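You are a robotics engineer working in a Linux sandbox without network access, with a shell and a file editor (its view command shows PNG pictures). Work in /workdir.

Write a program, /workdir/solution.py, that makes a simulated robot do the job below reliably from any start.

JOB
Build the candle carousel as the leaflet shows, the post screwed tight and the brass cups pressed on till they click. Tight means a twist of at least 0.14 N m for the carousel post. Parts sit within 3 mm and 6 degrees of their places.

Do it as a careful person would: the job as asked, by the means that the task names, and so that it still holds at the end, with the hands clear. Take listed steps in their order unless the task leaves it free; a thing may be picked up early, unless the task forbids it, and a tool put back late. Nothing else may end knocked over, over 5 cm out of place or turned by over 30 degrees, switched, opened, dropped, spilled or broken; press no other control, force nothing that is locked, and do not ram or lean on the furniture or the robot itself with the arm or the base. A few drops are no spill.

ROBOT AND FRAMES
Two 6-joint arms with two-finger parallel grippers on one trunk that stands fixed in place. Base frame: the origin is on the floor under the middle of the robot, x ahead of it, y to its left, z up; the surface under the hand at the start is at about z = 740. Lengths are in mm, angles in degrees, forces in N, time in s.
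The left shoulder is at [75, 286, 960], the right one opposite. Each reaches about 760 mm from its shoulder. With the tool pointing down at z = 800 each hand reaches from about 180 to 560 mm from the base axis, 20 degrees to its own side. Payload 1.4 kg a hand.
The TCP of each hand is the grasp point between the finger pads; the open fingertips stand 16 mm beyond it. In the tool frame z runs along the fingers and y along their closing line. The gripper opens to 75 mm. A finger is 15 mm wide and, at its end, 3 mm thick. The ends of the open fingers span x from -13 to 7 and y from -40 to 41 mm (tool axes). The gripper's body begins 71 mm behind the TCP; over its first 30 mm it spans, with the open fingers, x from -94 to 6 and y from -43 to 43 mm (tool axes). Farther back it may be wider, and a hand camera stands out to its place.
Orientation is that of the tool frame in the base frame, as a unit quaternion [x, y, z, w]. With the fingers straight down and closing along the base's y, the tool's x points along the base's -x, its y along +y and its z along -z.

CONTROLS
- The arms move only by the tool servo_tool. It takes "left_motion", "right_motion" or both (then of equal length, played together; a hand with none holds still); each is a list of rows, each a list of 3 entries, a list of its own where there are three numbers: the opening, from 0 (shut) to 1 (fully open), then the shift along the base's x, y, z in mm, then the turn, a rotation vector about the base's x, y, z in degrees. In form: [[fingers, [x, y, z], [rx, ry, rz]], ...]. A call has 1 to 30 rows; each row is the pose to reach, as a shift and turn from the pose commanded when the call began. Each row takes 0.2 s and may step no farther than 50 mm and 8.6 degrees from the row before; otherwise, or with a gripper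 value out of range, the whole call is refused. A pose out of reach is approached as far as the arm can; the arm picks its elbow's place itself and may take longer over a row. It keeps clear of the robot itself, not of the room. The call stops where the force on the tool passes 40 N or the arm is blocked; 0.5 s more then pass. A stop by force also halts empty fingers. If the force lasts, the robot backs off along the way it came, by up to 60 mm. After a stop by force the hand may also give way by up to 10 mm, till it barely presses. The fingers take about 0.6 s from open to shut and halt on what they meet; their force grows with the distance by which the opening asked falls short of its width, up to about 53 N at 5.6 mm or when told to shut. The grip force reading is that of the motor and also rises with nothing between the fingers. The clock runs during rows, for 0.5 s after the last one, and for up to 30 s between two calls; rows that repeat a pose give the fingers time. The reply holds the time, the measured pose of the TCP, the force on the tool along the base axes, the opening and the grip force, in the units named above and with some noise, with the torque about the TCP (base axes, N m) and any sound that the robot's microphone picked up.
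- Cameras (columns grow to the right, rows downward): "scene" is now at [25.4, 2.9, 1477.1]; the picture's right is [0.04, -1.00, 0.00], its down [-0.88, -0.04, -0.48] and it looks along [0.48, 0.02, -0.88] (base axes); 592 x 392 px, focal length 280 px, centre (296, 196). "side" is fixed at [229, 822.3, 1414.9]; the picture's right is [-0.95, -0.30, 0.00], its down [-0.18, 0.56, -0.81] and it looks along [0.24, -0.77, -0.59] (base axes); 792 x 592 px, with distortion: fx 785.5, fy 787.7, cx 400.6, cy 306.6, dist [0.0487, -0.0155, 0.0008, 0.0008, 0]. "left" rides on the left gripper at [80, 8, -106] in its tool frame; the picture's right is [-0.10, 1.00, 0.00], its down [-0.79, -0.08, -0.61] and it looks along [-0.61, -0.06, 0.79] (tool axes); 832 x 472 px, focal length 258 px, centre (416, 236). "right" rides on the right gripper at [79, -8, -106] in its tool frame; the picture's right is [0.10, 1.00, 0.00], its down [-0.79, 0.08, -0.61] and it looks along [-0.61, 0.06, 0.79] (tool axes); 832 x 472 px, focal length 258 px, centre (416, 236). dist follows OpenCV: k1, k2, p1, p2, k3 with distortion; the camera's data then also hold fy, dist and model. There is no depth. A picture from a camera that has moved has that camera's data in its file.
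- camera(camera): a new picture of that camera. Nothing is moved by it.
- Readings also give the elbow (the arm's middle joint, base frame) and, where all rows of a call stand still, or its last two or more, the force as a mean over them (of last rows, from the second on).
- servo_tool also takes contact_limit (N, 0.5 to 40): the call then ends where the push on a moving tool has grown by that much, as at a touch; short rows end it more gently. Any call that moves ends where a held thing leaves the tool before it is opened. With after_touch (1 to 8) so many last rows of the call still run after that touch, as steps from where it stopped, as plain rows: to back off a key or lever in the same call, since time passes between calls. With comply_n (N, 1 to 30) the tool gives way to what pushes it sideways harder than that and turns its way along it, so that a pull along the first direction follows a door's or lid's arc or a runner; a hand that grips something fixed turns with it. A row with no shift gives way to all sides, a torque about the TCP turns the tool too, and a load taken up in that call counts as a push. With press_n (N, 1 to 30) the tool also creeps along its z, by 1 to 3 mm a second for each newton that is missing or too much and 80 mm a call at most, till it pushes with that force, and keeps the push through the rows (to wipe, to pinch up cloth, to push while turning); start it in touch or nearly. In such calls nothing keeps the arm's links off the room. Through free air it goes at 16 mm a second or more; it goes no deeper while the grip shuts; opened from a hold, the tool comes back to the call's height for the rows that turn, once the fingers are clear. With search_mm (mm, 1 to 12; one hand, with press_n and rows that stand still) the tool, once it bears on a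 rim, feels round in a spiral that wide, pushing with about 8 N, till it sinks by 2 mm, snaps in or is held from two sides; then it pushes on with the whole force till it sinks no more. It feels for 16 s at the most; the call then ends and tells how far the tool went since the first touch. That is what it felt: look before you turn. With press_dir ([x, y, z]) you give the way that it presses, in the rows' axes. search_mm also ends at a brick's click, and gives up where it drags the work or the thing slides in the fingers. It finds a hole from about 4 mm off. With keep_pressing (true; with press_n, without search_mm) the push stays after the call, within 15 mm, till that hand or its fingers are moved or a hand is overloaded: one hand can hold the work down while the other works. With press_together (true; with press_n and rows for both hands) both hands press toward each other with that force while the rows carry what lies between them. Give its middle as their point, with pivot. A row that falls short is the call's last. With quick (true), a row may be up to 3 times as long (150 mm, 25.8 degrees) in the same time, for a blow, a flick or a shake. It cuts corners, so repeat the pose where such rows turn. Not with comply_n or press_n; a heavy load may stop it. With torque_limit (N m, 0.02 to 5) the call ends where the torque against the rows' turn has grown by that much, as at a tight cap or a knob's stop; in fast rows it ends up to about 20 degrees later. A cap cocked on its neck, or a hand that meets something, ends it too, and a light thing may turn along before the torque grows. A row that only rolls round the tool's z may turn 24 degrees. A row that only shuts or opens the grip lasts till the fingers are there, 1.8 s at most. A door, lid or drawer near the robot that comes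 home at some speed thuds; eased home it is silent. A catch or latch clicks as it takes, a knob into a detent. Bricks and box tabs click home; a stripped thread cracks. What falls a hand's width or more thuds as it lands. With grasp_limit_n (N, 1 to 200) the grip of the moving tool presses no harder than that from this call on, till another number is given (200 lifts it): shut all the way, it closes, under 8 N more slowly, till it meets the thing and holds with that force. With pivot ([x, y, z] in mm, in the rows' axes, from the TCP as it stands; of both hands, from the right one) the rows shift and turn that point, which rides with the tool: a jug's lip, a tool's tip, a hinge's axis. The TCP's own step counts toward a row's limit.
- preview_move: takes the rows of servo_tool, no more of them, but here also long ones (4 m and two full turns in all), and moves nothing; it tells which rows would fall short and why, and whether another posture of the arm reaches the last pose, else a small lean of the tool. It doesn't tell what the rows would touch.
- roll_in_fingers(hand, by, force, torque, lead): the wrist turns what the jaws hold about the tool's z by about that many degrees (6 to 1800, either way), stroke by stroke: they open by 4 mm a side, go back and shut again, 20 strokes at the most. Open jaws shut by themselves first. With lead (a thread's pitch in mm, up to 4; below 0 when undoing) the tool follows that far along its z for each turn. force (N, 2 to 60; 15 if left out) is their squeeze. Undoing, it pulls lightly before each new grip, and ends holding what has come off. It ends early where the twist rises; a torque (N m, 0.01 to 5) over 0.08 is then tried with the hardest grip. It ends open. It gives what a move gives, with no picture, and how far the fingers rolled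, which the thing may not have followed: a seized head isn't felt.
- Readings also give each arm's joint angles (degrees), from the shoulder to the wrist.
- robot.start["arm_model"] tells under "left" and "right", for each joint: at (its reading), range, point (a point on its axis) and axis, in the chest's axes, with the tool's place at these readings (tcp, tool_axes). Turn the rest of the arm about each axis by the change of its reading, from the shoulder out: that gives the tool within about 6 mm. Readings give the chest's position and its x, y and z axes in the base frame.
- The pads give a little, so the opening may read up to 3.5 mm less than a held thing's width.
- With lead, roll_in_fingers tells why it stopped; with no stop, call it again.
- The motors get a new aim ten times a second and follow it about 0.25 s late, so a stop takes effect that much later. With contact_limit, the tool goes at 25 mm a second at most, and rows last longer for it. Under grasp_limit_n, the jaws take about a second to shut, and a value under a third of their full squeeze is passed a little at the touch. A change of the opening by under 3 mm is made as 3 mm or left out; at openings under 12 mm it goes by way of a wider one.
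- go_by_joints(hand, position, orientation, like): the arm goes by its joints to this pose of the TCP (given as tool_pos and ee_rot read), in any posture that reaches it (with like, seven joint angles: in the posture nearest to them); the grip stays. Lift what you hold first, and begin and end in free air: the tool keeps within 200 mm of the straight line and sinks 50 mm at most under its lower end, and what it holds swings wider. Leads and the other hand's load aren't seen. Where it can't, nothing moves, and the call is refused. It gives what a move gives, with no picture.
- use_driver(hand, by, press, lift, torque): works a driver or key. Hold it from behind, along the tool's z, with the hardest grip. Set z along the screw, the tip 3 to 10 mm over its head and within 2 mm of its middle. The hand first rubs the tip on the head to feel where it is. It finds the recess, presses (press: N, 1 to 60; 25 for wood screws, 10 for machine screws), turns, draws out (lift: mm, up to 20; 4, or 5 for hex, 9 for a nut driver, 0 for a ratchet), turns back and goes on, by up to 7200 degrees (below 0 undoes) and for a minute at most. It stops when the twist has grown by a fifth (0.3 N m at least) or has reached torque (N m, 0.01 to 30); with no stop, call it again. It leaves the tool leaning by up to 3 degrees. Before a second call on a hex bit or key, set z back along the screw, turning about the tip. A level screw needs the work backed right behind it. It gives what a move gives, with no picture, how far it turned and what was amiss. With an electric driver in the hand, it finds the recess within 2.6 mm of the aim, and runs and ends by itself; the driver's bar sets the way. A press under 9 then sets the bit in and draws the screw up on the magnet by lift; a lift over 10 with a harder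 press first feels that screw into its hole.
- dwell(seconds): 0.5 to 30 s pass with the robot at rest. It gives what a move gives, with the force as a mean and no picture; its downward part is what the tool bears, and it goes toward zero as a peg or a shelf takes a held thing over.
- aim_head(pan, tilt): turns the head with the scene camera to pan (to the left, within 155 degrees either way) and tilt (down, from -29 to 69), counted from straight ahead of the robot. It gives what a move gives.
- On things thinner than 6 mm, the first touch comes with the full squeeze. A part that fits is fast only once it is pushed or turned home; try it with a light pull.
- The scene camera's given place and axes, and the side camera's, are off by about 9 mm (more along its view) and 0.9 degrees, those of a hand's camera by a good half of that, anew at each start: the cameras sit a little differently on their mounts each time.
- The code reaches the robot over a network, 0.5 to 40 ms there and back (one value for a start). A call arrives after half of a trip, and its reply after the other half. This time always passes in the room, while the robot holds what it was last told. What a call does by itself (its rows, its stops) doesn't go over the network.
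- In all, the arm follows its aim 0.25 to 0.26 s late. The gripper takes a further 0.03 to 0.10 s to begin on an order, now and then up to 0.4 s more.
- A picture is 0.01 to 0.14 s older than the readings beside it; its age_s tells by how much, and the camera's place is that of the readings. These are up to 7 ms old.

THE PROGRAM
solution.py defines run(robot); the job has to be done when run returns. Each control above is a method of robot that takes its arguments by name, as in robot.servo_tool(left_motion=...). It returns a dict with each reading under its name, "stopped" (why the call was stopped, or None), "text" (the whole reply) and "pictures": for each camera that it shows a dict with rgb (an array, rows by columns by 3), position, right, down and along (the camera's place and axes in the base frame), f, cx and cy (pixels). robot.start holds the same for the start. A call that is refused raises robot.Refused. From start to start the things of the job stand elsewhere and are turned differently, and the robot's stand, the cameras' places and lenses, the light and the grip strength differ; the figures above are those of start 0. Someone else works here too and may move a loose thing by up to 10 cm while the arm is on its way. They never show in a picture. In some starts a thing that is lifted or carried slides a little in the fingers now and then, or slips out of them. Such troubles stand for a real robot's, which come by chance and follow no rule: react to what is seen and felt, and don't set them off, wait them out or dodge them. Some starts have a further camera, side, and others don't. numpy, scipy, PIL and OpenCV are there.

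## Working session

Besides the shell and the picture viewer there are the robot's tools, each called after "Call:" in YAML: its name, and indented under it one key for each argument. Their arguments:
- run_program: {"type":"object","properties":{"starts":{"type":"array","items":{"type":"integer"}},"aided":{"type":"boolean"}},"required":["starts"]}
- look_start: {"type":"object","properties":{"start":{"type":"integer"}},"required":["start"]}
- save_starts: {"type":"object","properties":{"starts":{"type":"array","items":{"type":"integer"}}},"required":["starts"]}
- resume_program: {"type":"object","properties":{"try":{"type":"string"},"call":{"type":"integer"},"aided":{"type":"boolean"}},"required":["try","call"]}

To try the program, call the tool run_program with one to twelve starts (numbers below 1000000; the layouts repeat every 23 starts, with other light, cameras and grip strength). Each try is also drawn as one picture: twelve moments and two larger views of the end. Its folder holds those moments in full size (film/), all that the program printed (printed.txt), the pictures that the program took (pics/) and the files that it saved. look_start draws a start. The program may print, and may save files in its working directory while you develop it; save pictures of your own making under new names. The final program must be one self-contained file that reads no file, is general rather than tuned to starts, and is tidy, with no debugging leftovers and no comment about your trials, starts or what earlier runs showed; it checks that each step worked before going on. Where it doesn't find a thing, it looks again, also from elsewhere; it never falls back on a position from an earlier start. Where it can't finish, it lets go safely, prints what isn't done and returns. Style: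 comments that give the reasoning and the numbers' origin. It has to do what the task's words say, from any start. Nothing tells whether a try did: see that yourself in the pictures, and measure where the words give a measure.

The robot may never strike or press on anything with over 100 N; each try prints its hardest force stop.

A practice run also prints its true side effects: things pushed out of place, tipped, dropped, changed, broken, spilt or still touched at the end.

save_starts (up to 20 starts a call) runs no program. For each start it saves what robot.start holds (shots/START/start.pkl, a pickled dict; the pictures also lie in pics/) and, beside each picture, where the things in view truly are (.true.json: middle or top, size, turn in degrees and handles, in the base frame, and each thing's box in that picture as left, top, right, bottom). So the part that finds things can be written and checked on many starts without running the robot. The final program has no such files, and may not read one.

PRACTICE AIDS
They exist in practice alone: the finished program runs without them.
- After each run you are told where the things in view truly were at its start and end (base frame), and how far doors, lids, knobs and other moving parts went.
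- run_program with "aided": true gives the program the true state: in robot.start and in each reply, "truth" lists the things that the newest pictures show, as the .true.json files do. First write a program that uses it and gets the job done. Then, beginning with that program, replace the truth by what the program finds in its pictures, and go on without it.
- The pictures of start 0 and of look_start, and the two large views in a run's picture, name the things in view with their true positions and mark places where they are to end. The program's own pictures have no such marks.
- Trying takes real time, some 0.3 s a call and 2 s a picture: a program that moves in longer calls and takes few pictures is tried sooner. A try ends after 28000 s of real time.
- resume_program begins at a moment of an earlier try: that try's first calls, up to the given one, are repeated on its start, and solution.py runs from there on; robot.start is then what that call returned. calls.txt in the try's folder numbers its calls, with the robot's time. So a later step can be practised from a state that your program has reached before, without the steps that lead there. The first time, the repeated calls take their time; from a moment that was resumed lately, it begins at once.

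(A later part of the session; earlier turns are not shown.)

View /workdir/v/side0.png

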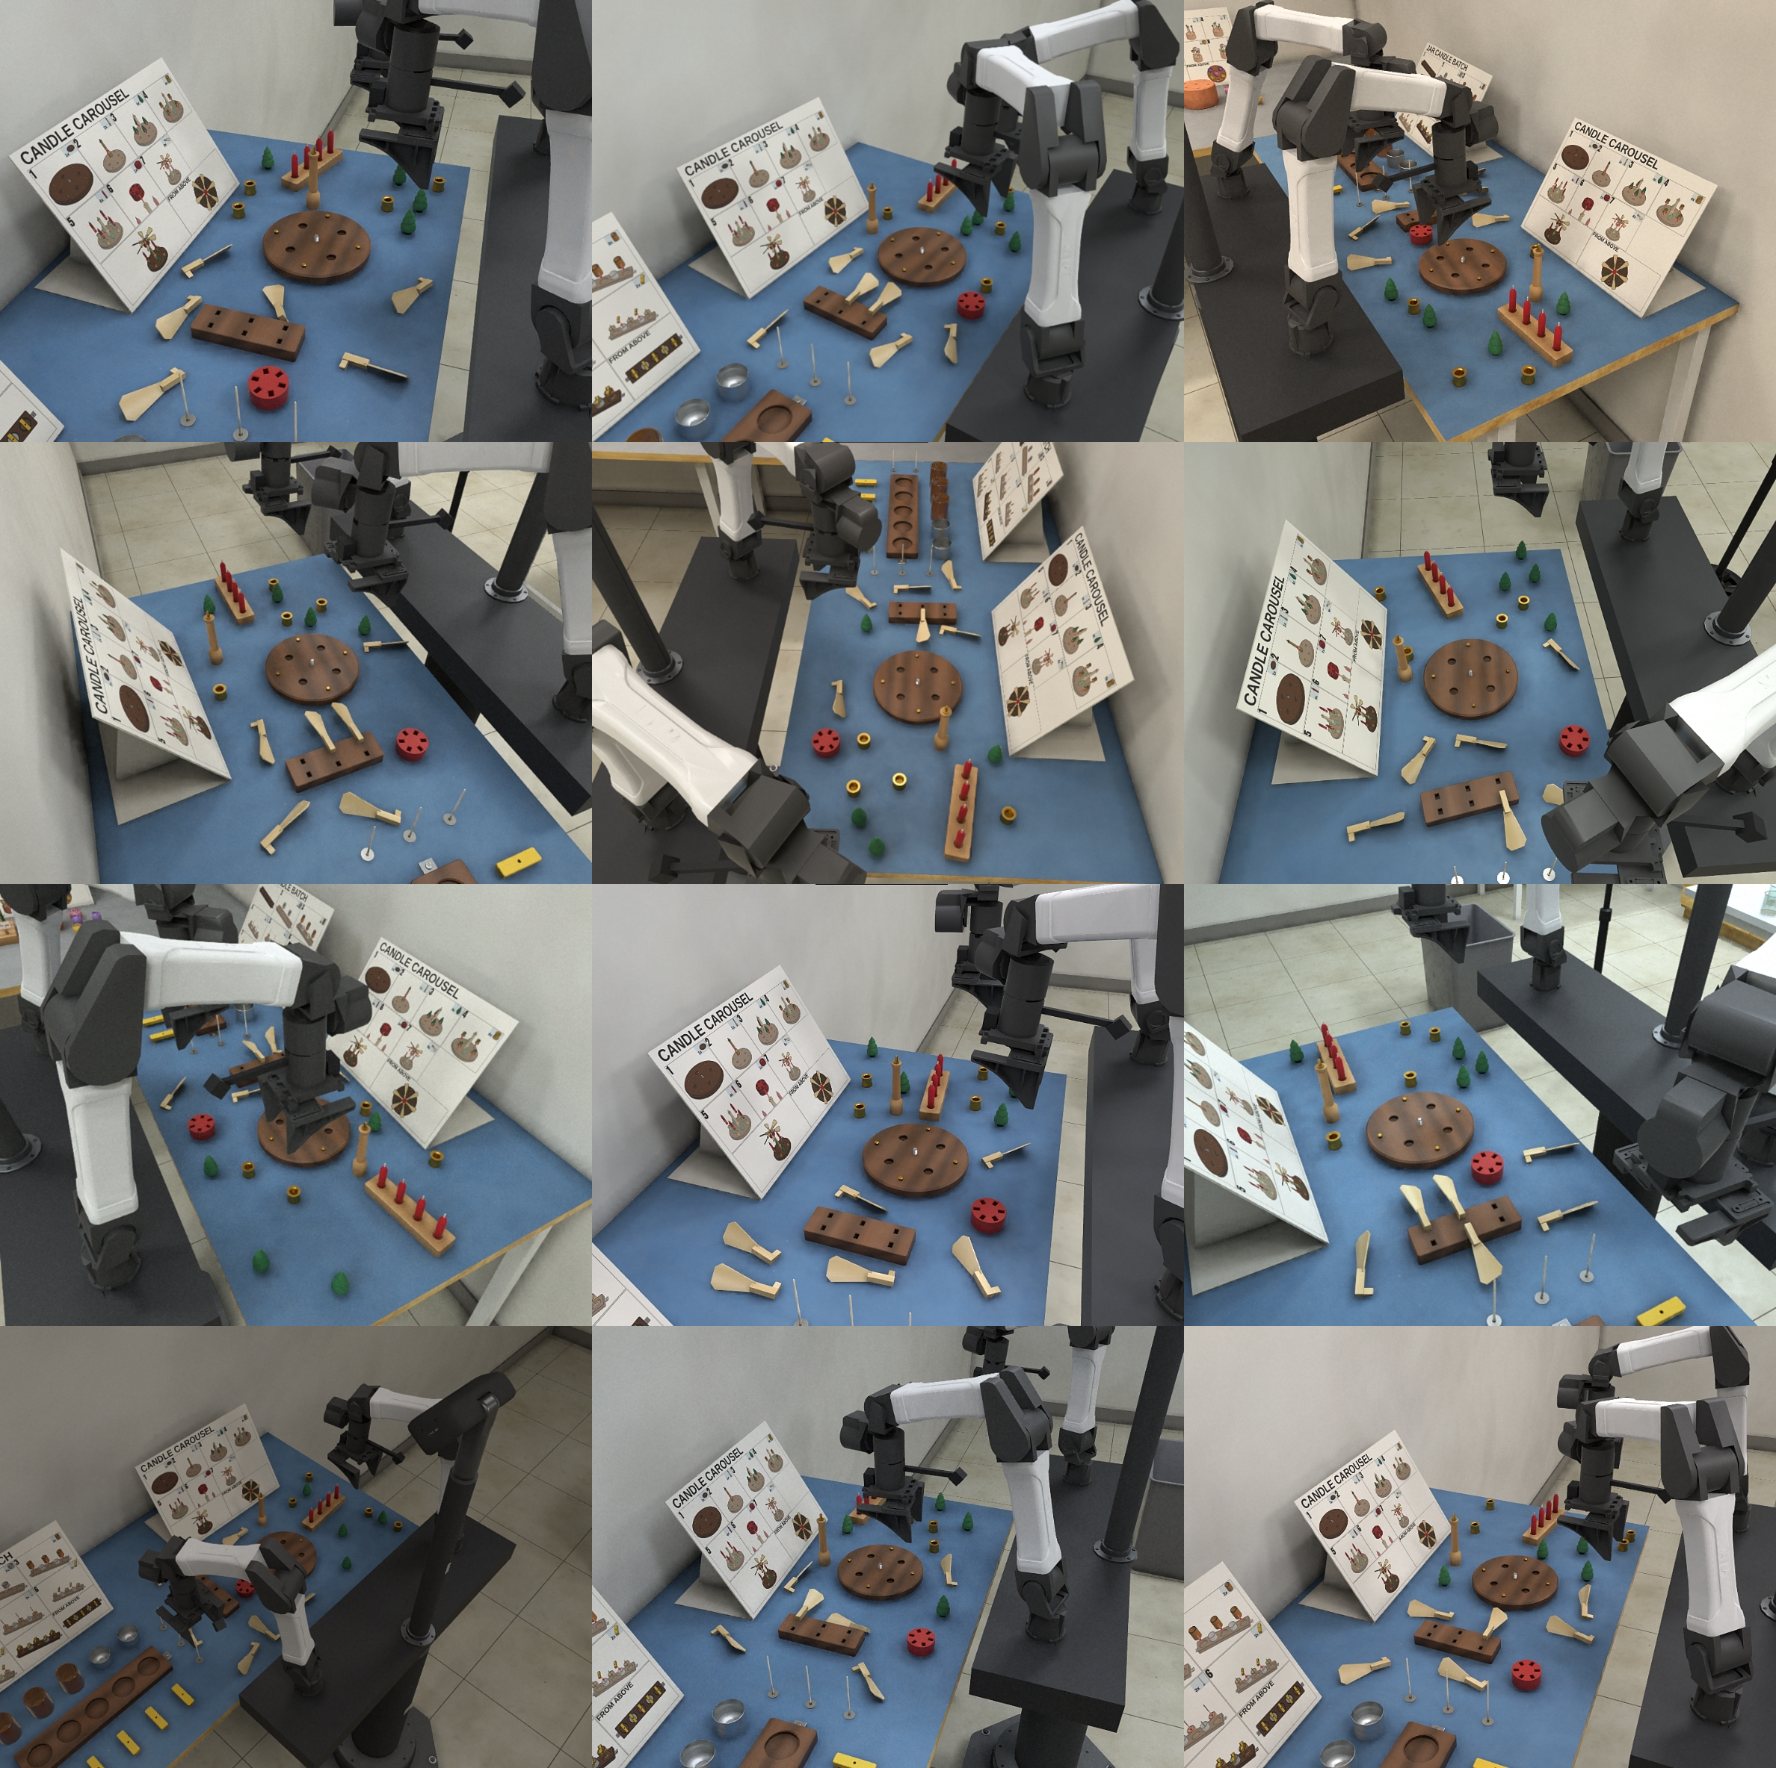

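View /workdir/v/a.png

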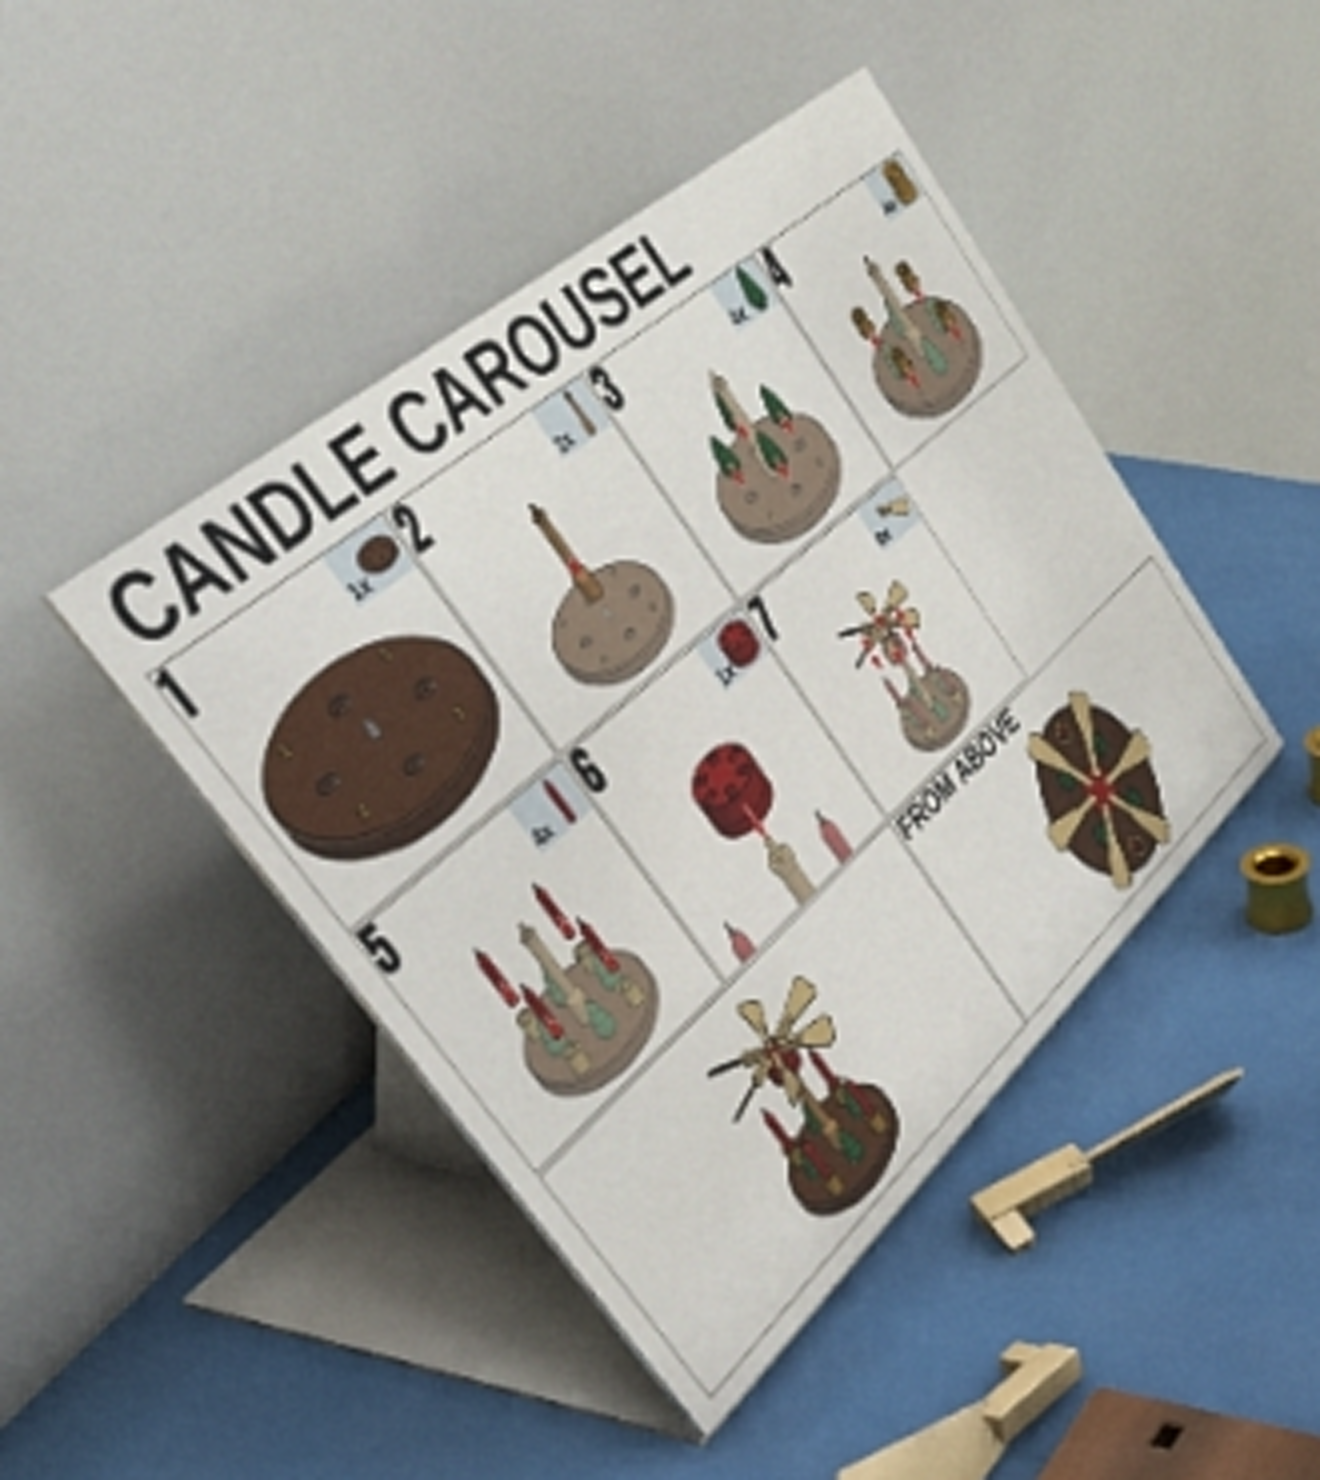

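View /workdir/v/side1.png

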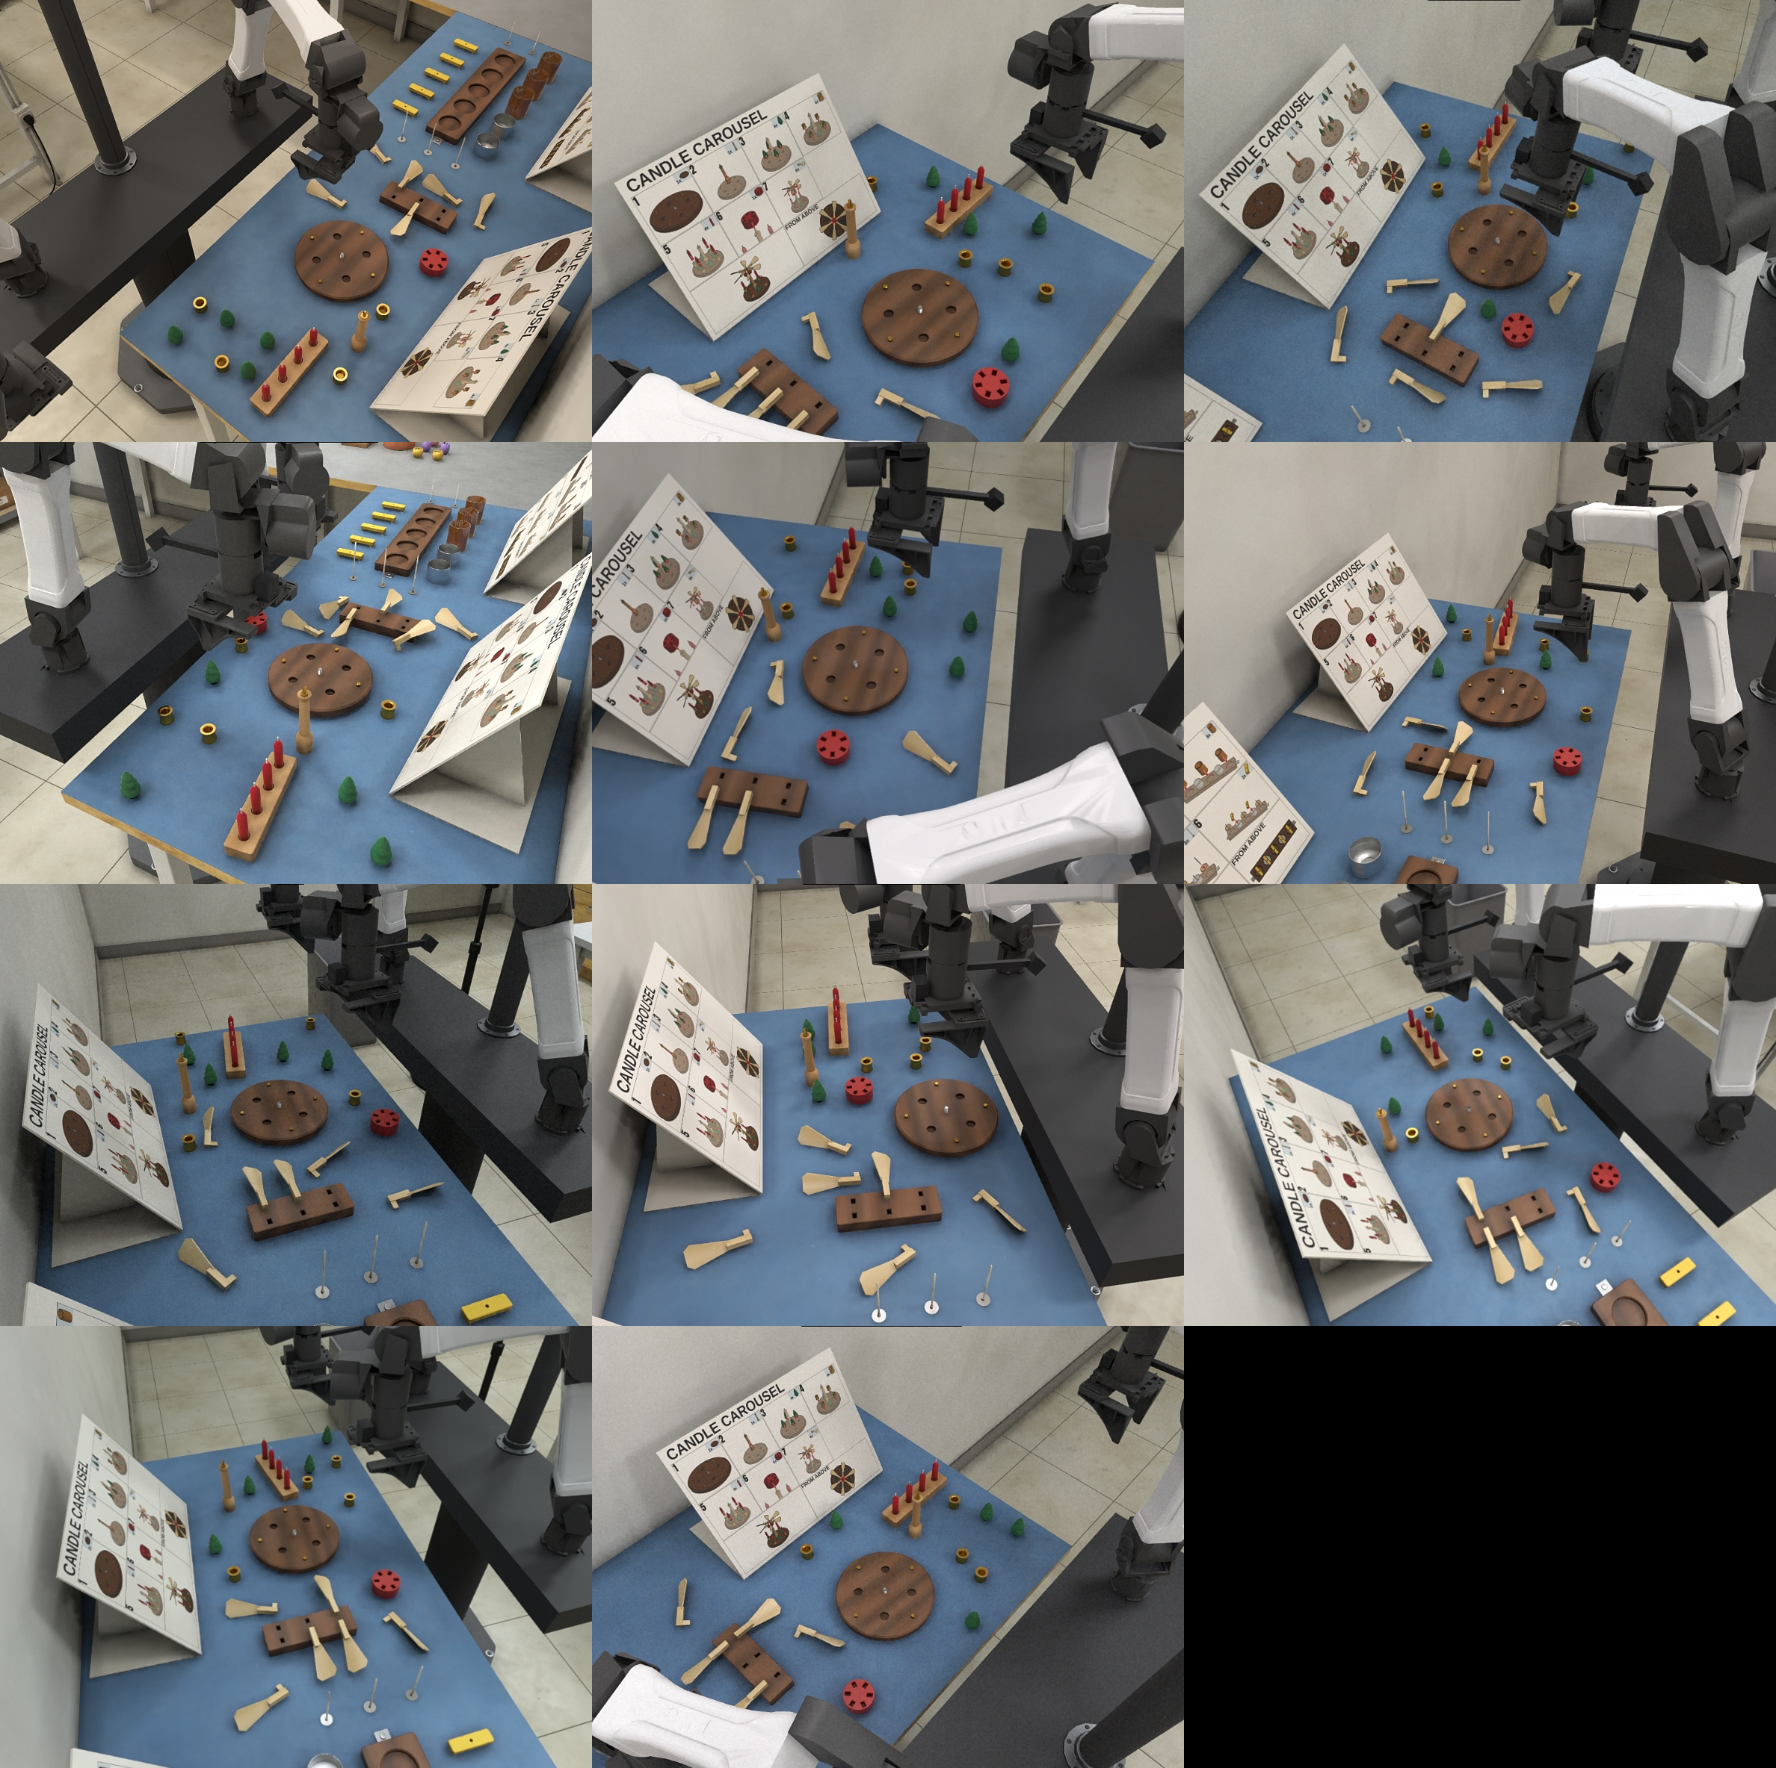

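```bash
cd /workdir; cat > truth.py <<'E'
import json,glob
def truth(i):
    seen={}
    for f in glob.glob(f'/workdir/shots/{i}/pics/*.true.json'):
        d=json.load(open(f))
        for k,v in d.items():
            if isinstance(v,list):
                for t in v:
                    seen[(t['name'],tuple(t.get('centre',t.get('top',[]))))]=t
    return sorted(seen.values(),key=lambda t:t['name'])
E
python3 -c "
from truth import *
import pickle
names={}
for i in range(23):
    T=truth(i)
    s=pickle.load(open(f'shots/{i}/start.pkl','rb'))
    print(i,list(s['pictures']), s['left_tool_pos'],s['right_tool_pos'])
    for t in T: names.setdefault(t['name'],set()).add((tuple(t['size']),tuple(t.keys())))
    for n in sorted(set(t['name'] for t in T)):
        if 'candle' in n and 'taper' in n: 
            L=[t for t in T if t['name']==n]; print('   cand',[tuple(int(x) for x in t['centre'][:2]) for t in L]); continue
        print('  ',n[:12],' '.join('(%d,%d,%d'%tuple(t['centre'])+(' y%d t%d)'%(t['yaw'],t['tilt']) if 'vane' in n or 'base' in n else ')') for t in T if t['name']==n))
print(names)
"
```

```text
0 ['scene', 'right', 'left', 'side'] [263.2, 74.4, 997.9] [340.8, -199.9, 961.9]
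   carousel bas (450,-5,757 y-90 t0)
   cand [(557, -210), (543, -253), (528, -295), (513, -338)]
   rotor hub (422,332,755)
   rotor vane (468,157,746 y-61 t32) (612,233,750 y79 t80) (264,71,750 y62 t80) (290,250,750 y170 t80) (623,94,750 y-125 t80) (577,379,750 y65 t80)
   wax fir tree (638,-260,768) (297,-108,768) (343,-280,768) (286,-190,768)
1 ['scene', 'right', 'left', 'side'] [259.1, 88.6, 1023.2] [306.0, -132.9, 962.1]
   carousel bas (450,-5,757 y-90 t0)
   cand [(540, -201), (541, -246), (542, -291), (542, -336)]
   rotor hub (282,90,755)
   rotor vane (592,93,750 y82 t80) (274,194,750 y113 t80) (588,351,750 y-95 t80) (434,178,764 y-90 t3) (490,178,764 y-90 t3) (362,268,750 y75 t80)
   wax fir tree (286,-150,768) (409,-147,768) (404,-200,768) (364,-296,768)
2 ['scene', 'right', 'left', 'side'] [271.0, 39.8, 1002.5] [321.2, -229.1, 961.6]
   carousel bas (454,-101,757 y-92 t0)
   cand [(457, -302), (461, -346), (464, -391), (468, -436)]
   rotor hub (425,55,755)
   rotor vane (617,46,750 y167 t80) (324,166,750 y23 t80) (695,284,750 y-3 t80) (424,241,750 y167 t80) (278,24,750 y161 t80) (644,196,750 y-27 t80)
   wax fir tree (271,-118,768) (375,-370,768) (557,-341,768) (303,-237,768)
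3 ['scene', 'right', 'left', 'side'] [273.5, 8.2, 962.4] [329.7, -276.1, 962.1]
   carousel bas (384,-41,757 y-90 t0)
   cand [(467, -265), (469, -310), (471, -355), (472, -400)]
   rotor hub (298,212,755)
   rotor vane (424,291,750 y-41 t80) (203,-41,750 y158 t80) (546,97,750 y80 t80) (384,128,764 y-90 t3) (440,128,764 y-90 t3) (562,265,750 y-157 t80)
   wax fir tree (224,-106,768) (536,-315,768) (328,-180,768) (368,-295,768)
4 ['scene', 'right', 'left', 'side'] [256.9, 96.4, 1010.3] [270.9, -452.9, 960.7]
   carousel bas (477,55,757 y-89 t0)
   cand [(569, -169), (562, -214), (554, -258), (547, -302)]
   rotor hub (290,-105,755)
   rotor vane (571,435,750 y104 t80) (465,379,750 y-3 t80) (329,347,750 y132 t80) (301,15,750 y-85 t80) (490,228,764 y-90 t3) (582,222,750 y-20 t80)
   wax fir tree (632,-119,768) (352,234,768) (402,-311,768) (367,-258,768)
5 ['scene', 'right', 'left', 'side'] [282.6, 431.5, 960.7] [314.0, -239.5, 1010.8]
   carousel bas (463,3,757 y-89 t0)
   cand [(496, -201), (513, -243), (530, -284), (547, -326)]
   rotor hub (276,172,755)
   rotor vane (417,315,764 y100 t3) (301,283,750 y-27 t80) (647,301,750 y-171 t80) (454,160,750 y161 t80) (262,-41,750 y117 t80) (575,180,750 y59 t80)
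   wax fir tree (272,-127,768) (362,-264,768) (286,-286,768) (309,-372,768)
6 ['scene', 'right', 'left', 'side'] [271.7, 30.6, 994.8] [340.3, -259.7, 961.9]
   carousel bas (472,-97,757 y-88 t0)
   cand [(525, -304), (532, -348), (539, -392), (546, -437)]
   rotor hub (280,9,755)
   rotor vane (627,270,750 y68 t80) (490,196,764 y90 t3) (560,234,750 y73 t80) (425,66,750 y-15 t80) (264,153,750 y41 t80) (641,48,750 y-93 t80)
   wax fir tree (259,-337,768) (612,-160,768) (257,-108,768) (355,-431,768)
7 ['scene', 'right', 'left', 'side'] [267.2, 55.0, 962.2] [361.4, -245.8, 961.7]
   carousel bas (459,27,757 y-93 t0)
   cand [(470, -135), (475, -180), (480, -224), (484, -269)]
   rotor hub (303,139,755)
   rotor vane (463,303,750 y8 t80) (304,240,750 y-51 t80) (646,304,750 y-14 t80) (295,-37,750 y-138 t80) (516,163,750 y160 t80) (615,369,750 y3 t80)
   wax fir tree (322,-144,768) (678,-344,768) (552,-203,768) (307,-262,768)
8 ['scene', 'right', 'left', 'side'] [299.6, 400.2, 961.3] [308.6, -244.3, 1021.0]
   carousel bas (452,-99,757 y-90 t0)
   cand [(539, -302), (536, -347), (533, -392), (530, -437)]
   rotor hub (393,56,755)
   rotor vane (269,66,750 y162 t80) (486,210,764 y86 t3) (640,138,750 y-112 t80) (323,199,750 y172 t80) (478,93,764 y-94 t3) (534,89,764 y-94 t3)
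   wax fir tree (600,-439,768) (262,-216,768) (283,-287,768) (319,-190,768)
9 ['scene', 'right', 'left', 'side'] [292.0, 411.6, 959.3] [324.2, -225.0, 1002.7]
   carousel bas (435,-3,757 y-89 t0)
   cand [(469, -164), (472, -209), (476, -254), (479, -299)]
   rotor hub (434,159,755)
   rotor vane (442,362,750 y-17 t80) (278,86,750 y-96 t80) (606,42,750 y91 t80) (267,309,750 y108 t80) (299,216,750 y4 t80) (641,271,750 y-95 t80)
   wax fir tree (311,-331,768) (275,-111,768) (369,-203,768) (573,-258,768)
10 ['scene', 'right', 'left', 'side'] [341.4, 195.8, 962.1] [286.1, -431.3, 959.5]
   carousel bas (450,95,757 y-90 t0)
   cand [(587, -118), (583, -163), (579, -207), (575, -252)]
   rotor hub (289,298,755)
   rotor vane (355,425,750 y131 t80) (619,175,750 y-99 t80) (664,410,750 y149 t80) (299,39,750 y-70 t80) (452,286,747 y-13 t41) (546,278,764 y-90 t3)
   wax fir tree (303,-164,768) (274,185,768) (593,-50,768) (398,-238,768)
11 ['scene', 'right', 'left', 'side'] [271.1, 37.2, 962.5] [340.1, -281.1, 962.1]
   carousel bas (500,-55,757 y-90 t0)
   cand [(521, -263), (514, -308), (508, -352), (501, -397)]
   rotor hub (378,235,755)
   rotor vane (336,70,750 y-10 t80) (492,270,750 y-12 t80) (677,321,750 y51 t80) (484,128,764 y-90 t3) (634,116,750 y7 t80) (328,-38,750 y-77 t80)
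   wax fir tree (654,2,768) (474,-191,768) (349,-136,768) (388,-249,768)
12 ['scene', 'right', 'left', 'side'] [349.6, 183.2, 961.5] [272.1, -448.0, 959.9]
   carousel bas (451,151,757 y-90 t0)
   cand [(520, -44), (518, -89), (517, -134), (516, -179)]
   rotor hub (611,260,755)
   rotor vane (448,432,764 y93 t3) (319,280,750 y-179 t80) (633,460,750 y100 t80) (328,476,750 y160 t80) (510,317,764 y-87 t3) (527,456,750 y169 t80)
   wax fir tree (355,-105,768) (299,-191,768) (448,-92,768) (456,-160,768)
13 ['scene', 'right', 'left', 'side'] [303.3, 388.7, 988.7] [327.7, -343.7, 962.2]
   carousel bas (450,-105,757 y-90 t0)
   cand [(560, -305), (560, -350), (560, -395), (561, -440)]
   rotor hub (278,-64,755)
   rotor vane (455,204,764 y90 t3) (511,204,764 y90 t3) (567,204,764 y90 t3) (556,42,750 y147 t80) (355,44,750 y-170 t80) (635,241,750 y69 t80)
   wax fir tree (290,-139,768) (652,-401,768) (507,-335,768) (405,-423,768)
14 ['scene', 'right', 'left', 'side'] [319.7, 90.9, 961.5] [300.1, -146.0, 1013.7]
   carousel bas (443,47,757 y-89 t0)
   cand [(565, -156), (563, -201), (561, -246), (559, -291)]
   rotor hub (340,210,755)
   rotor vane (289,96,750 y76 t80) (460,369,750 y171 t80) (629,334,750 y-67 t80) (558,194,750 y-156 t80) (465,241,764 y-96 t3) (313,306,750 y-157 t80)
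   wax fir tree (404,192,768) (642,-126,768) (389,-133,768) (325,-196,768)
15 ['scene', 'right', 'left', 'side'] [272.2, 31.0, 962.4] [325.4, -222.9, 962.2]
   carousel bas (402,-39,757 y-90 t0)
   cand [(438, -268), (444, -313), (450, -358), (456, -402)]
   rotor hub (200,57,755)
   rotor vane (293,106,750 y169 t80) (440,246,764 y90 t3) (590,252,750 y152 t80) (384,128,764 y-90 t3) (321,204,750 y-102 t80) (523,160,762 y58 t26)
   wax fir tree (219,-129,768) (555,-267,768) (255,-406,768) (634,-339,768)
16 ['scene', 'right', 'left', 'side'] [291.6, 414.6, 959.5] [333.0, -212.4, 962.0]
   carousel bas (450,-105,757 y-90 t0)
   cand [(536, -285), (532, -329), (528, -374), (524, -419)]
   rotor hub (450,69,755)
   rotor vane (590,-50,750 y102 t80) (559,226,764 y91 t3) (615,227,764 y91 t3) (287,45,750 y-29 t80) (358,207,750 y-4 t80) (621,67,750 y-97 t80)
   wax fir tree (248,-248,768) (261,-135,768) (462,-366,768) (413,-261,768)
17 ['scene', 'right', 'left', 'side'] [320.4, 89.7, 962.7] [253.6, -472.3, 960.8]
   carousel bas (500,45,757 y-90 t0)
   cand [(557, -148), (562, -193), (567, -238), (572, -282)]
   rotor hub (318,215,755)
   rotor vane (484,346,764 y90 t3) (540,346,764 y90 t3) (687,357,750 y-82 t80) (352,327,750 y103 t80) (540,228,764 y-90 t3) (631,191,750 y174 t80)
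   wax fir tree (727,-244,768) (367,-233,768) (673,0,768) (433,-108,768)
18 ['scene', 'right', 'left', 'side'] [271.3, 33.5, 962.7] [310.1, -245.1, 1008.5]
   carousel bas (450,-5,757 y-90 t0)
   cand [(500, -185), (492, -230), (484, -274), (477, -318)]
   rotor hub (266,105,755)
   rotor vane (596,1,750 y-103 t80) (661,309,750 y-59 t80) (296,285,750 y179 t80) (403,159,750 y-157 t80) (496,201,764 y-90 t3) (552,201,764 y-90 t3)
   wax fir tree (563,-160,768) (594,-257,768) (294,-133,768) (380,-202,768)
19 ['scene', 'right', 'left', 'side'] [265.0, 66.6, 963.4] [302.1, -142.3, 962.9]
   carousel bas (280,38,757 y91 t0)
   cand [(466, -218), (463, -263), (460, -308), (458, -353)]
   rotor hub (438,-54,755)
   rotor vane (516,65,750 y-31 t80) (440,335,750 y31 t80) (692,258,750 y17 t80) (245,267,750 y115 t80) (421,174,764 y-92 t3) (510,158,750 y0 t80)
   wax fir tree (280,-293,768) (519,-59,768) (532,-206,768) (530,-268,768)
20 ['scene', 'right', 'left', 'side'] [264.1, 65.9, 1011.4] [327.8, -218.6, 961.9]
   carousel bas (402,-45,757 y-93 t0)
   cand [(389, -232), (389, -277), (390, -322), (390, -367)]
   rotor hub (250,242,755)
   rotor vane (241,52,750 y-99 t80) (468,271,764 y82 t3) (523,263,764 y82 t3) (328,274,750 y75 t80) (346,99,750 y156 t80) (506,147,764 y-98 t3)
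   wax fir tree (543,-144,768) (481,-335,768) (224,-256,768) (327,-341,768)
21 ['scene', 'right', 'left', 'side'] [310.1, 123.0, 962.2] [353.6, -177.6, 961.6]
   carousel bas (500,45,757 y-90 t0)
   cand [(473, -114), (481, -159), (488, -203), (496, -247)]
   rotor hub (362,229,755)
   rotor vane (484,346,764 y90 t3) (540,346,764 y90 t3) (660,402,750 y21 t80) (484,228,764 y-90 t3) (632,205,750 y-16 t80) (369,341,750 y105 t80)
   wax fir tree (674,28,768) (561,-146,768) (394,-185,768) (309,-296,768)
22 ['scene', 'right', 'left', 'side'] [290.5, 416.9, 961.5] [222.9, -500.6, 1006.1]
   carousel bas (410,-27,757 y-92 t0)
   cand [(534, -192), (534, -237), (535, -282), (535, -327)]
   rotor hub (297,159,755)
   rotor vane (433,305,764 y90 t3) (436,129,750 y-161 t80) (545,306,764 y90 t3) (299,343,750 y82 t80) (691,261,750 y-40 t80) (545,188,764 y-90 t3)
   wax fir tree (384,-331,768) (613,-85,768) (242,-99,768) (309,-344,768)
{'carousel base': {((200.0, 200.0, 34.0), ('name', 'centre', 'size', 'yaw', 'tilt', 'foot_top_z', 'box'))}, 'red taper candle': {((14.0, 14.0, 78.0), ('name', 'centre', 'size', 'yaw', 'tilt', 'foot_top_z')), ((14.0, 14.0, 78.0), ('name', 'centre', 'size', 'yaw', 'tilt', 'foot_top_z', 'box'))}, 'rotor hub': {((56.0, 56.0, 31.0), ('name', 'centre', 'size', 'yaw', 'tilt', 'foot_top_z', 'box'))}, 'rotor vane': {((100.0, 34.0, 30.0), ('name', 'centre', 'size', 'yaw', 'tilt', 'foot_top_z', 'box')), ((100.0, 34.0, 30.0), ('name', 'centre', 'size', 'yaw', 'tilt', 'foot_top_z'))}, 'wax fir tree': {((29.0, 29.0, 56.0), ('name', 'centre', 'size', 'yaw', 'tilt', 'foot_top_z')), ((29.0, 29.0, 56.0), ('name', 'centre', 'size', 'yaw', 'tilt', 'foot_top_z', 'box'))}}
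```

```bash
cd /workdir; cat > solution.py <<'E'
import numpy as np, pickle, time, os, sys
from scipy.spatial.transform import Rotation as Ro
def run(robot):
    print(os.getcwd(), sys.version, os.cpu_count())
    print([m for m in dir(robot) if not m.startswith('_')])
    print(robot.start.get('truth'))
    t=time.time()
    r=robot.servo_tool(right_motion=[[1,[10*i,10*i,-10*i],[0,0,0]] for i in range(1,6)])
    print(time.time()-t, r['text'], list(r), list(r['pictures']))
    t=time.time()
    r=robot.camera(camera='right')
    print(time.time()-t, r['text'], list(r), list(r['pictures']))
    t=time.time()
    r=robot.dwell(seconds=1)
    print(time.time()-t, r['text'])
    r=robot.preview_move(right_motion=[[1,[0,0,0],[0,0,150]],[1,[400,0,0],[0,0,0]],[1,[0,0,0],[90,0,0]]])
    print(r)
    r=robot.aim_head(pan=0,tilt=45)
    print(r['text'], list(r['pictures']))
E
```

```text
(no output)
```

Call:
run_program:
  starts: [0]
  aided: true

```text
start 0: the program ran to its end; ended at 4 s after 5 calls; force stops 0; side effects: none; picture: runs/003_start0/film.png
truly, at the start (base frame, mm): carousel base middle [450.0, -5.0, 757.0], turned -90.0 degrees; red taper candle middle [557.0, -210.0, 785.0], turned -109.0 degrees; wax fir tree middle [638.0, -260.0, 768.0], turned -90.0 degrees; red taper candle middle [543.0, -253.0, 785.0], turned -109.0 degrees; wax fir tree middle [297.0, -108.0, 768.0], turned -113.0 degrees; red taper candle middle [528.0, -295.0, 785.0], turned -109.0 degrees; wax fir tree middle [343.0, -280.0, 768.0], turned -18.0 degrees; red taper candle middle [513.0, -338.0, 785.0], turned -109.0 degrees; wax fir tree middle [286.0, -190.0, 768.0], turned 25.0 degrees; rotor hub middle [422.0, 332.0, 755.0], turned -119.0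 degrees; rotor vane middle [468.0, 157.0, 746.0], turned -61.0 degrees; rotor vane middle [612.0, 233.0, 750.0], turned 79.0 degrees; rotor vane middle [264.0, 71.0, 750.0], turned 62.0 degrees; rotor vane middle [290.0, 250.0, 750.0], turned 170.0 degrees; rotor vane middle [623.0, 94.0, 750.0], turned -125.0 degrees; rotor vane middle [577.0, 379.0, 750.0], turned 65.0 degrees
truly, at the end (base frame, mm): carousel base middle [450.0, -5.0, 757.0], turned -90.0 degrees; red taper candle middle [557.0, -210.0, 785.0], turned -109.0 degrees; wax fir tree middle [638.0, -260.0, 768.0], turned -90.0 degrees; red taper candle middle [543.0, -253.0, 785.0], turned -109.0 degrees; wax fir tree middle [297.0, -108.0, 768.0], turned -113.0 degrees; red taper candle middle [528.0, -295.0, 785.0], turned -109.0 degrees; wax fir tree middle [343.0, -280.0, 768.0], turned -18.0 degrees; red taper candle middle [513.0, -338.0, 785.0], turned -109.0 degrees; wax fir tree middle [286.0, -190.0, 768.0], turned 25.0 degrees; rotor hub middle [422.0, 332.0, 755.0], turned -119.0 degrees; rotor vane middle [468.0, 157.0, 746.0], turned -61.0 degrees; rotor vane middle [612.0, 233.0, 750.0], turned 79.0 degrees; rotor vane middle [264.0, 71.0, 750.0], turned 62.0 degrees; rotor vane middle [290.0, 250.0, 750.0], turned 170.0 degrees; rotor vane middle [623.0, 94.0, 750.0], turned -125.0 degrees; rotor vane middle [577.0, 379.0, 750.0], turned 65.0 degrees
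: 0, 'foot_top_z': [746.0, 824.0]}, {'name': 'wax fir tree', 'centre': [297.0, -108.0, 768.0], 'size': [29.0, 29.0, 56.0], 'yaw': -113.0, 'tilt': 0, 'foot_top_z': [740.0, 796.0]}, {'name': 'red taper candle', 'centre': [528.0, -295.0, 785.0], 'size': [14.0, 14.0, 78.0], 'yaw': -109.0, 'tilt': 0, 'foot_top_z': [746.0, 824.0]}, {'name': 'wax fir tree', 'centre': [343.0, -280.0, 768.0], 'size': [29.0, 29.0, 56.0], 'yaw': -18.0, 'tilt': 0, 'foot_top_z': [740.0, 796.0]}, {'name': 'red taper candle', 'centre': [513.0, -338.0, 785.0], 'size': [14.0, 14.0, 78.0], 'yaw': -109.0, 'tilt': 0, 'foot_top_z': [746.0, 824.0]}, {'name': 'wax fir tree', 'centre': [286.0, -190.0, 768.0], 'size': [29.0, 29.0, 56.0], 'yaw': 25.0, 'tilt': 0, 'foot_top_z': [740.0, 796.0]}, {'name': 'rotor hub', 'centre': [422.0, 332.0, 755.0], 'size': [56.0, 56.0, 31.0], 'yaw': -119.0, 'tilt': 0, 'foot_top_z': [740.0, 771.0]}, {'name': 'rotor vane', 'centre': [468.0, 157.0, 746.0], 'size': [100.0, 34.0, 30.0], 'yaw': -61.0, 'tilt': 32, 'foot_top_z': [717.0, 776.0]}, {'name': 'rotor vane', 'centre': [612.0, 233.0, 750.0], 'size': [100.0, 34.0, 30.0], 'yaw': 79.0, 'tilt': 80, 'foot_top_z': [726.0, 775.0]}, {'name': 'rotor vane', 'centre': [264.0, 71.0, 750.0], 'size': [100.0, 34.0, 30.0], 'yaw': 62.0, 'tilt': 80, 'foot_top_z': [726.0, 775.0]}, {'name': 'rotor vane', 'centre': [290.0, 250.0, 750.0], 'size': [100.0, 34.0, 30.0], 'yaw': 170.0, 'tilt': 80, 'foot_top_z': [726.0, 775.0]}, {'name': 'rotor vane', 'centre': [623.0, 94.0, 750.0], 'size': [100.0, 34.0, 30.0], 'yaw': -125.0, 'tilt': 80, 'foot_top_z': [726.0, 775.0]}, {'name': 'rotor vane', 'centre': [577.0, 379.0, 750.0], 'size': [100.0, 34.0, 30.0], 'yaw': 65.0, 'tilt': 80, 'foot_top_z': [726.0, 775.0]}], 'pictures': {}}
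clock: 4.4
left_tool_pos: [263.2, 74.4, 997.9]
left_ee_rot: [0.001, 1.0, -0.001, 0.002]
left_contact_force: [0.1, -0.6, 0.5]
left_moment: [0.01, 0.0, -0.01]
left_gripper_width: 75.1
left_gripper_force: 0.1
left_joint angles: [42.5, 13.7, 0.0, 85.1, 81.0, 90.1, 42.4]
left_elbow: [121.2, 243.7, 1215.9]
right_tool_pos: [390.3, -150.7, 912.7]
right_ee_rot: [0.0, 1.0, -0.001, -0.001]
right_contact_force: [-0.9, -0.3, -0.4]
right_moment: [0.03, 0.01, 0.02]
right_gripper_width: 75.1
right_gripper_force: 0.1
right_joint angles: [21.8, 30.4, 0.0, 81.3, 68.4, 90.0, 21.8]
right_elbow: [203.0, -242.9, 1187.8]
chest position: [0.1, 0.0, 959.8]
chest axes: [[1.0, 0.0, 0.0], [0.0, 1.0, 0.0], [0.0, 0.0, 1.0]]
head pan, tilt: [0.1, 45.1] []
```

```bash
cd /workdir; ls -R runs/003_start0 | head -40; cut -c1-420 runs/003_start0/printed.txt | grep -v '^left_\|^chest'; cat runs/003_start0/calls.txt
```

```text
runs/003_start0:
calls.txt
film
film.png
pics
printed.txt
solution.py

runs/003_start0/film:
00_0s.png
01_0s.png
02_0s.png
03_0s.png
04_0s.png
05_0s.png
06_4s.png
07_4s.png
08_4s.png
09_4s.png
10_4s.png
11_4s.png

runs/003_start0/pics:
000_left.json
000_left.png
000_right.json
000_right.png
000_scene.json
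000_scene.png
000_side.json
000_side.png
002_right.json
002_right.png
/workdir/runs/003_start0 3.13.15 (main, Aug  5 2026, 12:25:43) [GCC 15.3.0] 2
['Refused', 'start']
[{'name': 'carousel base', 'centre': [450.0, -5.0, 757.0], 'size': [200.0, 200.0, 34.0], 'yaw': -90.0, 'tilt': 0, 'foot_top_z': [740.0, 774.0]}, {'name': 'red taper candle', 'centre': [557.0, -210.0, 785.0], 'size': [14.0, 14.0, 78.0], 'yaw': -109.0, 'tilt': 0, 'foot_top_z': [746.0, 824.0]}, {'name': 'wax fir tree', 'centre': [638.0, -260.0, 768.0], 'size': [29.0, 29.0, 56.0], 'yaw': -90.0, 'tilt': 0, 'foot_top_z': [
0.8307983875274658 clock: 1.6
right_tool_pos: [390.2, -150.7, 912.6]
right_ee_rot: [0.0, 1.0, -0.001, -0.001]
right_contact_force: [-2.7, 0.5, -0.5]
right_moment: [-0.03, -0.01, 0.04]
right_gripper_width: 75.1
right_gripper_force: 0.1
right_joint angles: [21.8, 30.4, 0.0, 81.3, 68.4, 90.0, 21.8]
right_elbow: [203.0, -242.9, 1187.8]
right joints allow a turn about the tool's z of: [90.0, -140.0]
head pan, tilt: [2.3, 61.1] ['stopped', 'text', 'clock', 'left_tool_pos', 'left_ee_rot', 'left_contact_force', 'left_moment', 'left_gripper_width', 'left_gripper_force', 'left_joint angles', 'left_elbow', 'right_tool_pos', 'right_ee_rot', 'right_contact_force', 'right_moment', 'right_gripper_width', 'right_gripper_force', 'right_joint angles', 'right_elbow', "right joints allow a turn about the tool's z of", 'chest p
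0.6381454467773438 taken ['stopped', 'text', 'taken', 'truth', 'pictures'] ['right']
0.8120160102844238 clock: 3.2
right_tool_pos: [390.3, -150.7, 912.7]
right_ee_rot: [0.0, 1.0, -0.001, -0.001]
right_contact_force: [-1.9, -1.0, -0.6]
right_mean force: [-1.19, -0.4, -0.34]
right_moment: [-0.02, 0.01, 0.03]
right_gripper_width: 75.1
right_gripper_force: 0.0
right_joint angles: [21.8, 30.4, 0.0, 81.3, 68.4, 90.0, 21.8]
right_elbow: [203.0, -242.9, 1187.8]
head pan, tilt: [2.3, 61.1]
{'stopped': None, 'text': 'right hand would fall short: row 2, 3 (row 2: joint 4 at its end (1 is at the shoulder); short by 269.0 mm and 100.0 degrees; no clear posture reaches the last pose from here; it does with the tool turned by [-15.0, 0.0, 0.0] degrees about the base axes)', 'right hand would fall short': 'row 2, 3 (row 2: joint 4 at its end (1 is at the shoulder); short by 269.0 mm and 100.0 degrees; no clea
clock: 4.4
right_tool_pos: [390.3, -150.7, 912.7]
right_ee_rot: [0.0, 1.0, -0.001, -0.001]
right_contact_force: [-0.9, -0.3, -0.4]
right_moment: [0.03, 0.01, 0.02]
right_gripper_width: 75.1
right_gripper_force: 0.1
right_joint angles: [21.8, 30.4, 0.0, 81.3, 68.4, 90.0, 21.8]
right_elbow: [203.0, -242.9, 1187.8]
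head pan, tilt: [0.1, 45.1] []
1 1.6 s servo_tool
2 1.6 s camera
3 3.2 s dwell
4 3.2 s preview_move
5 4.4 s aim_head
```

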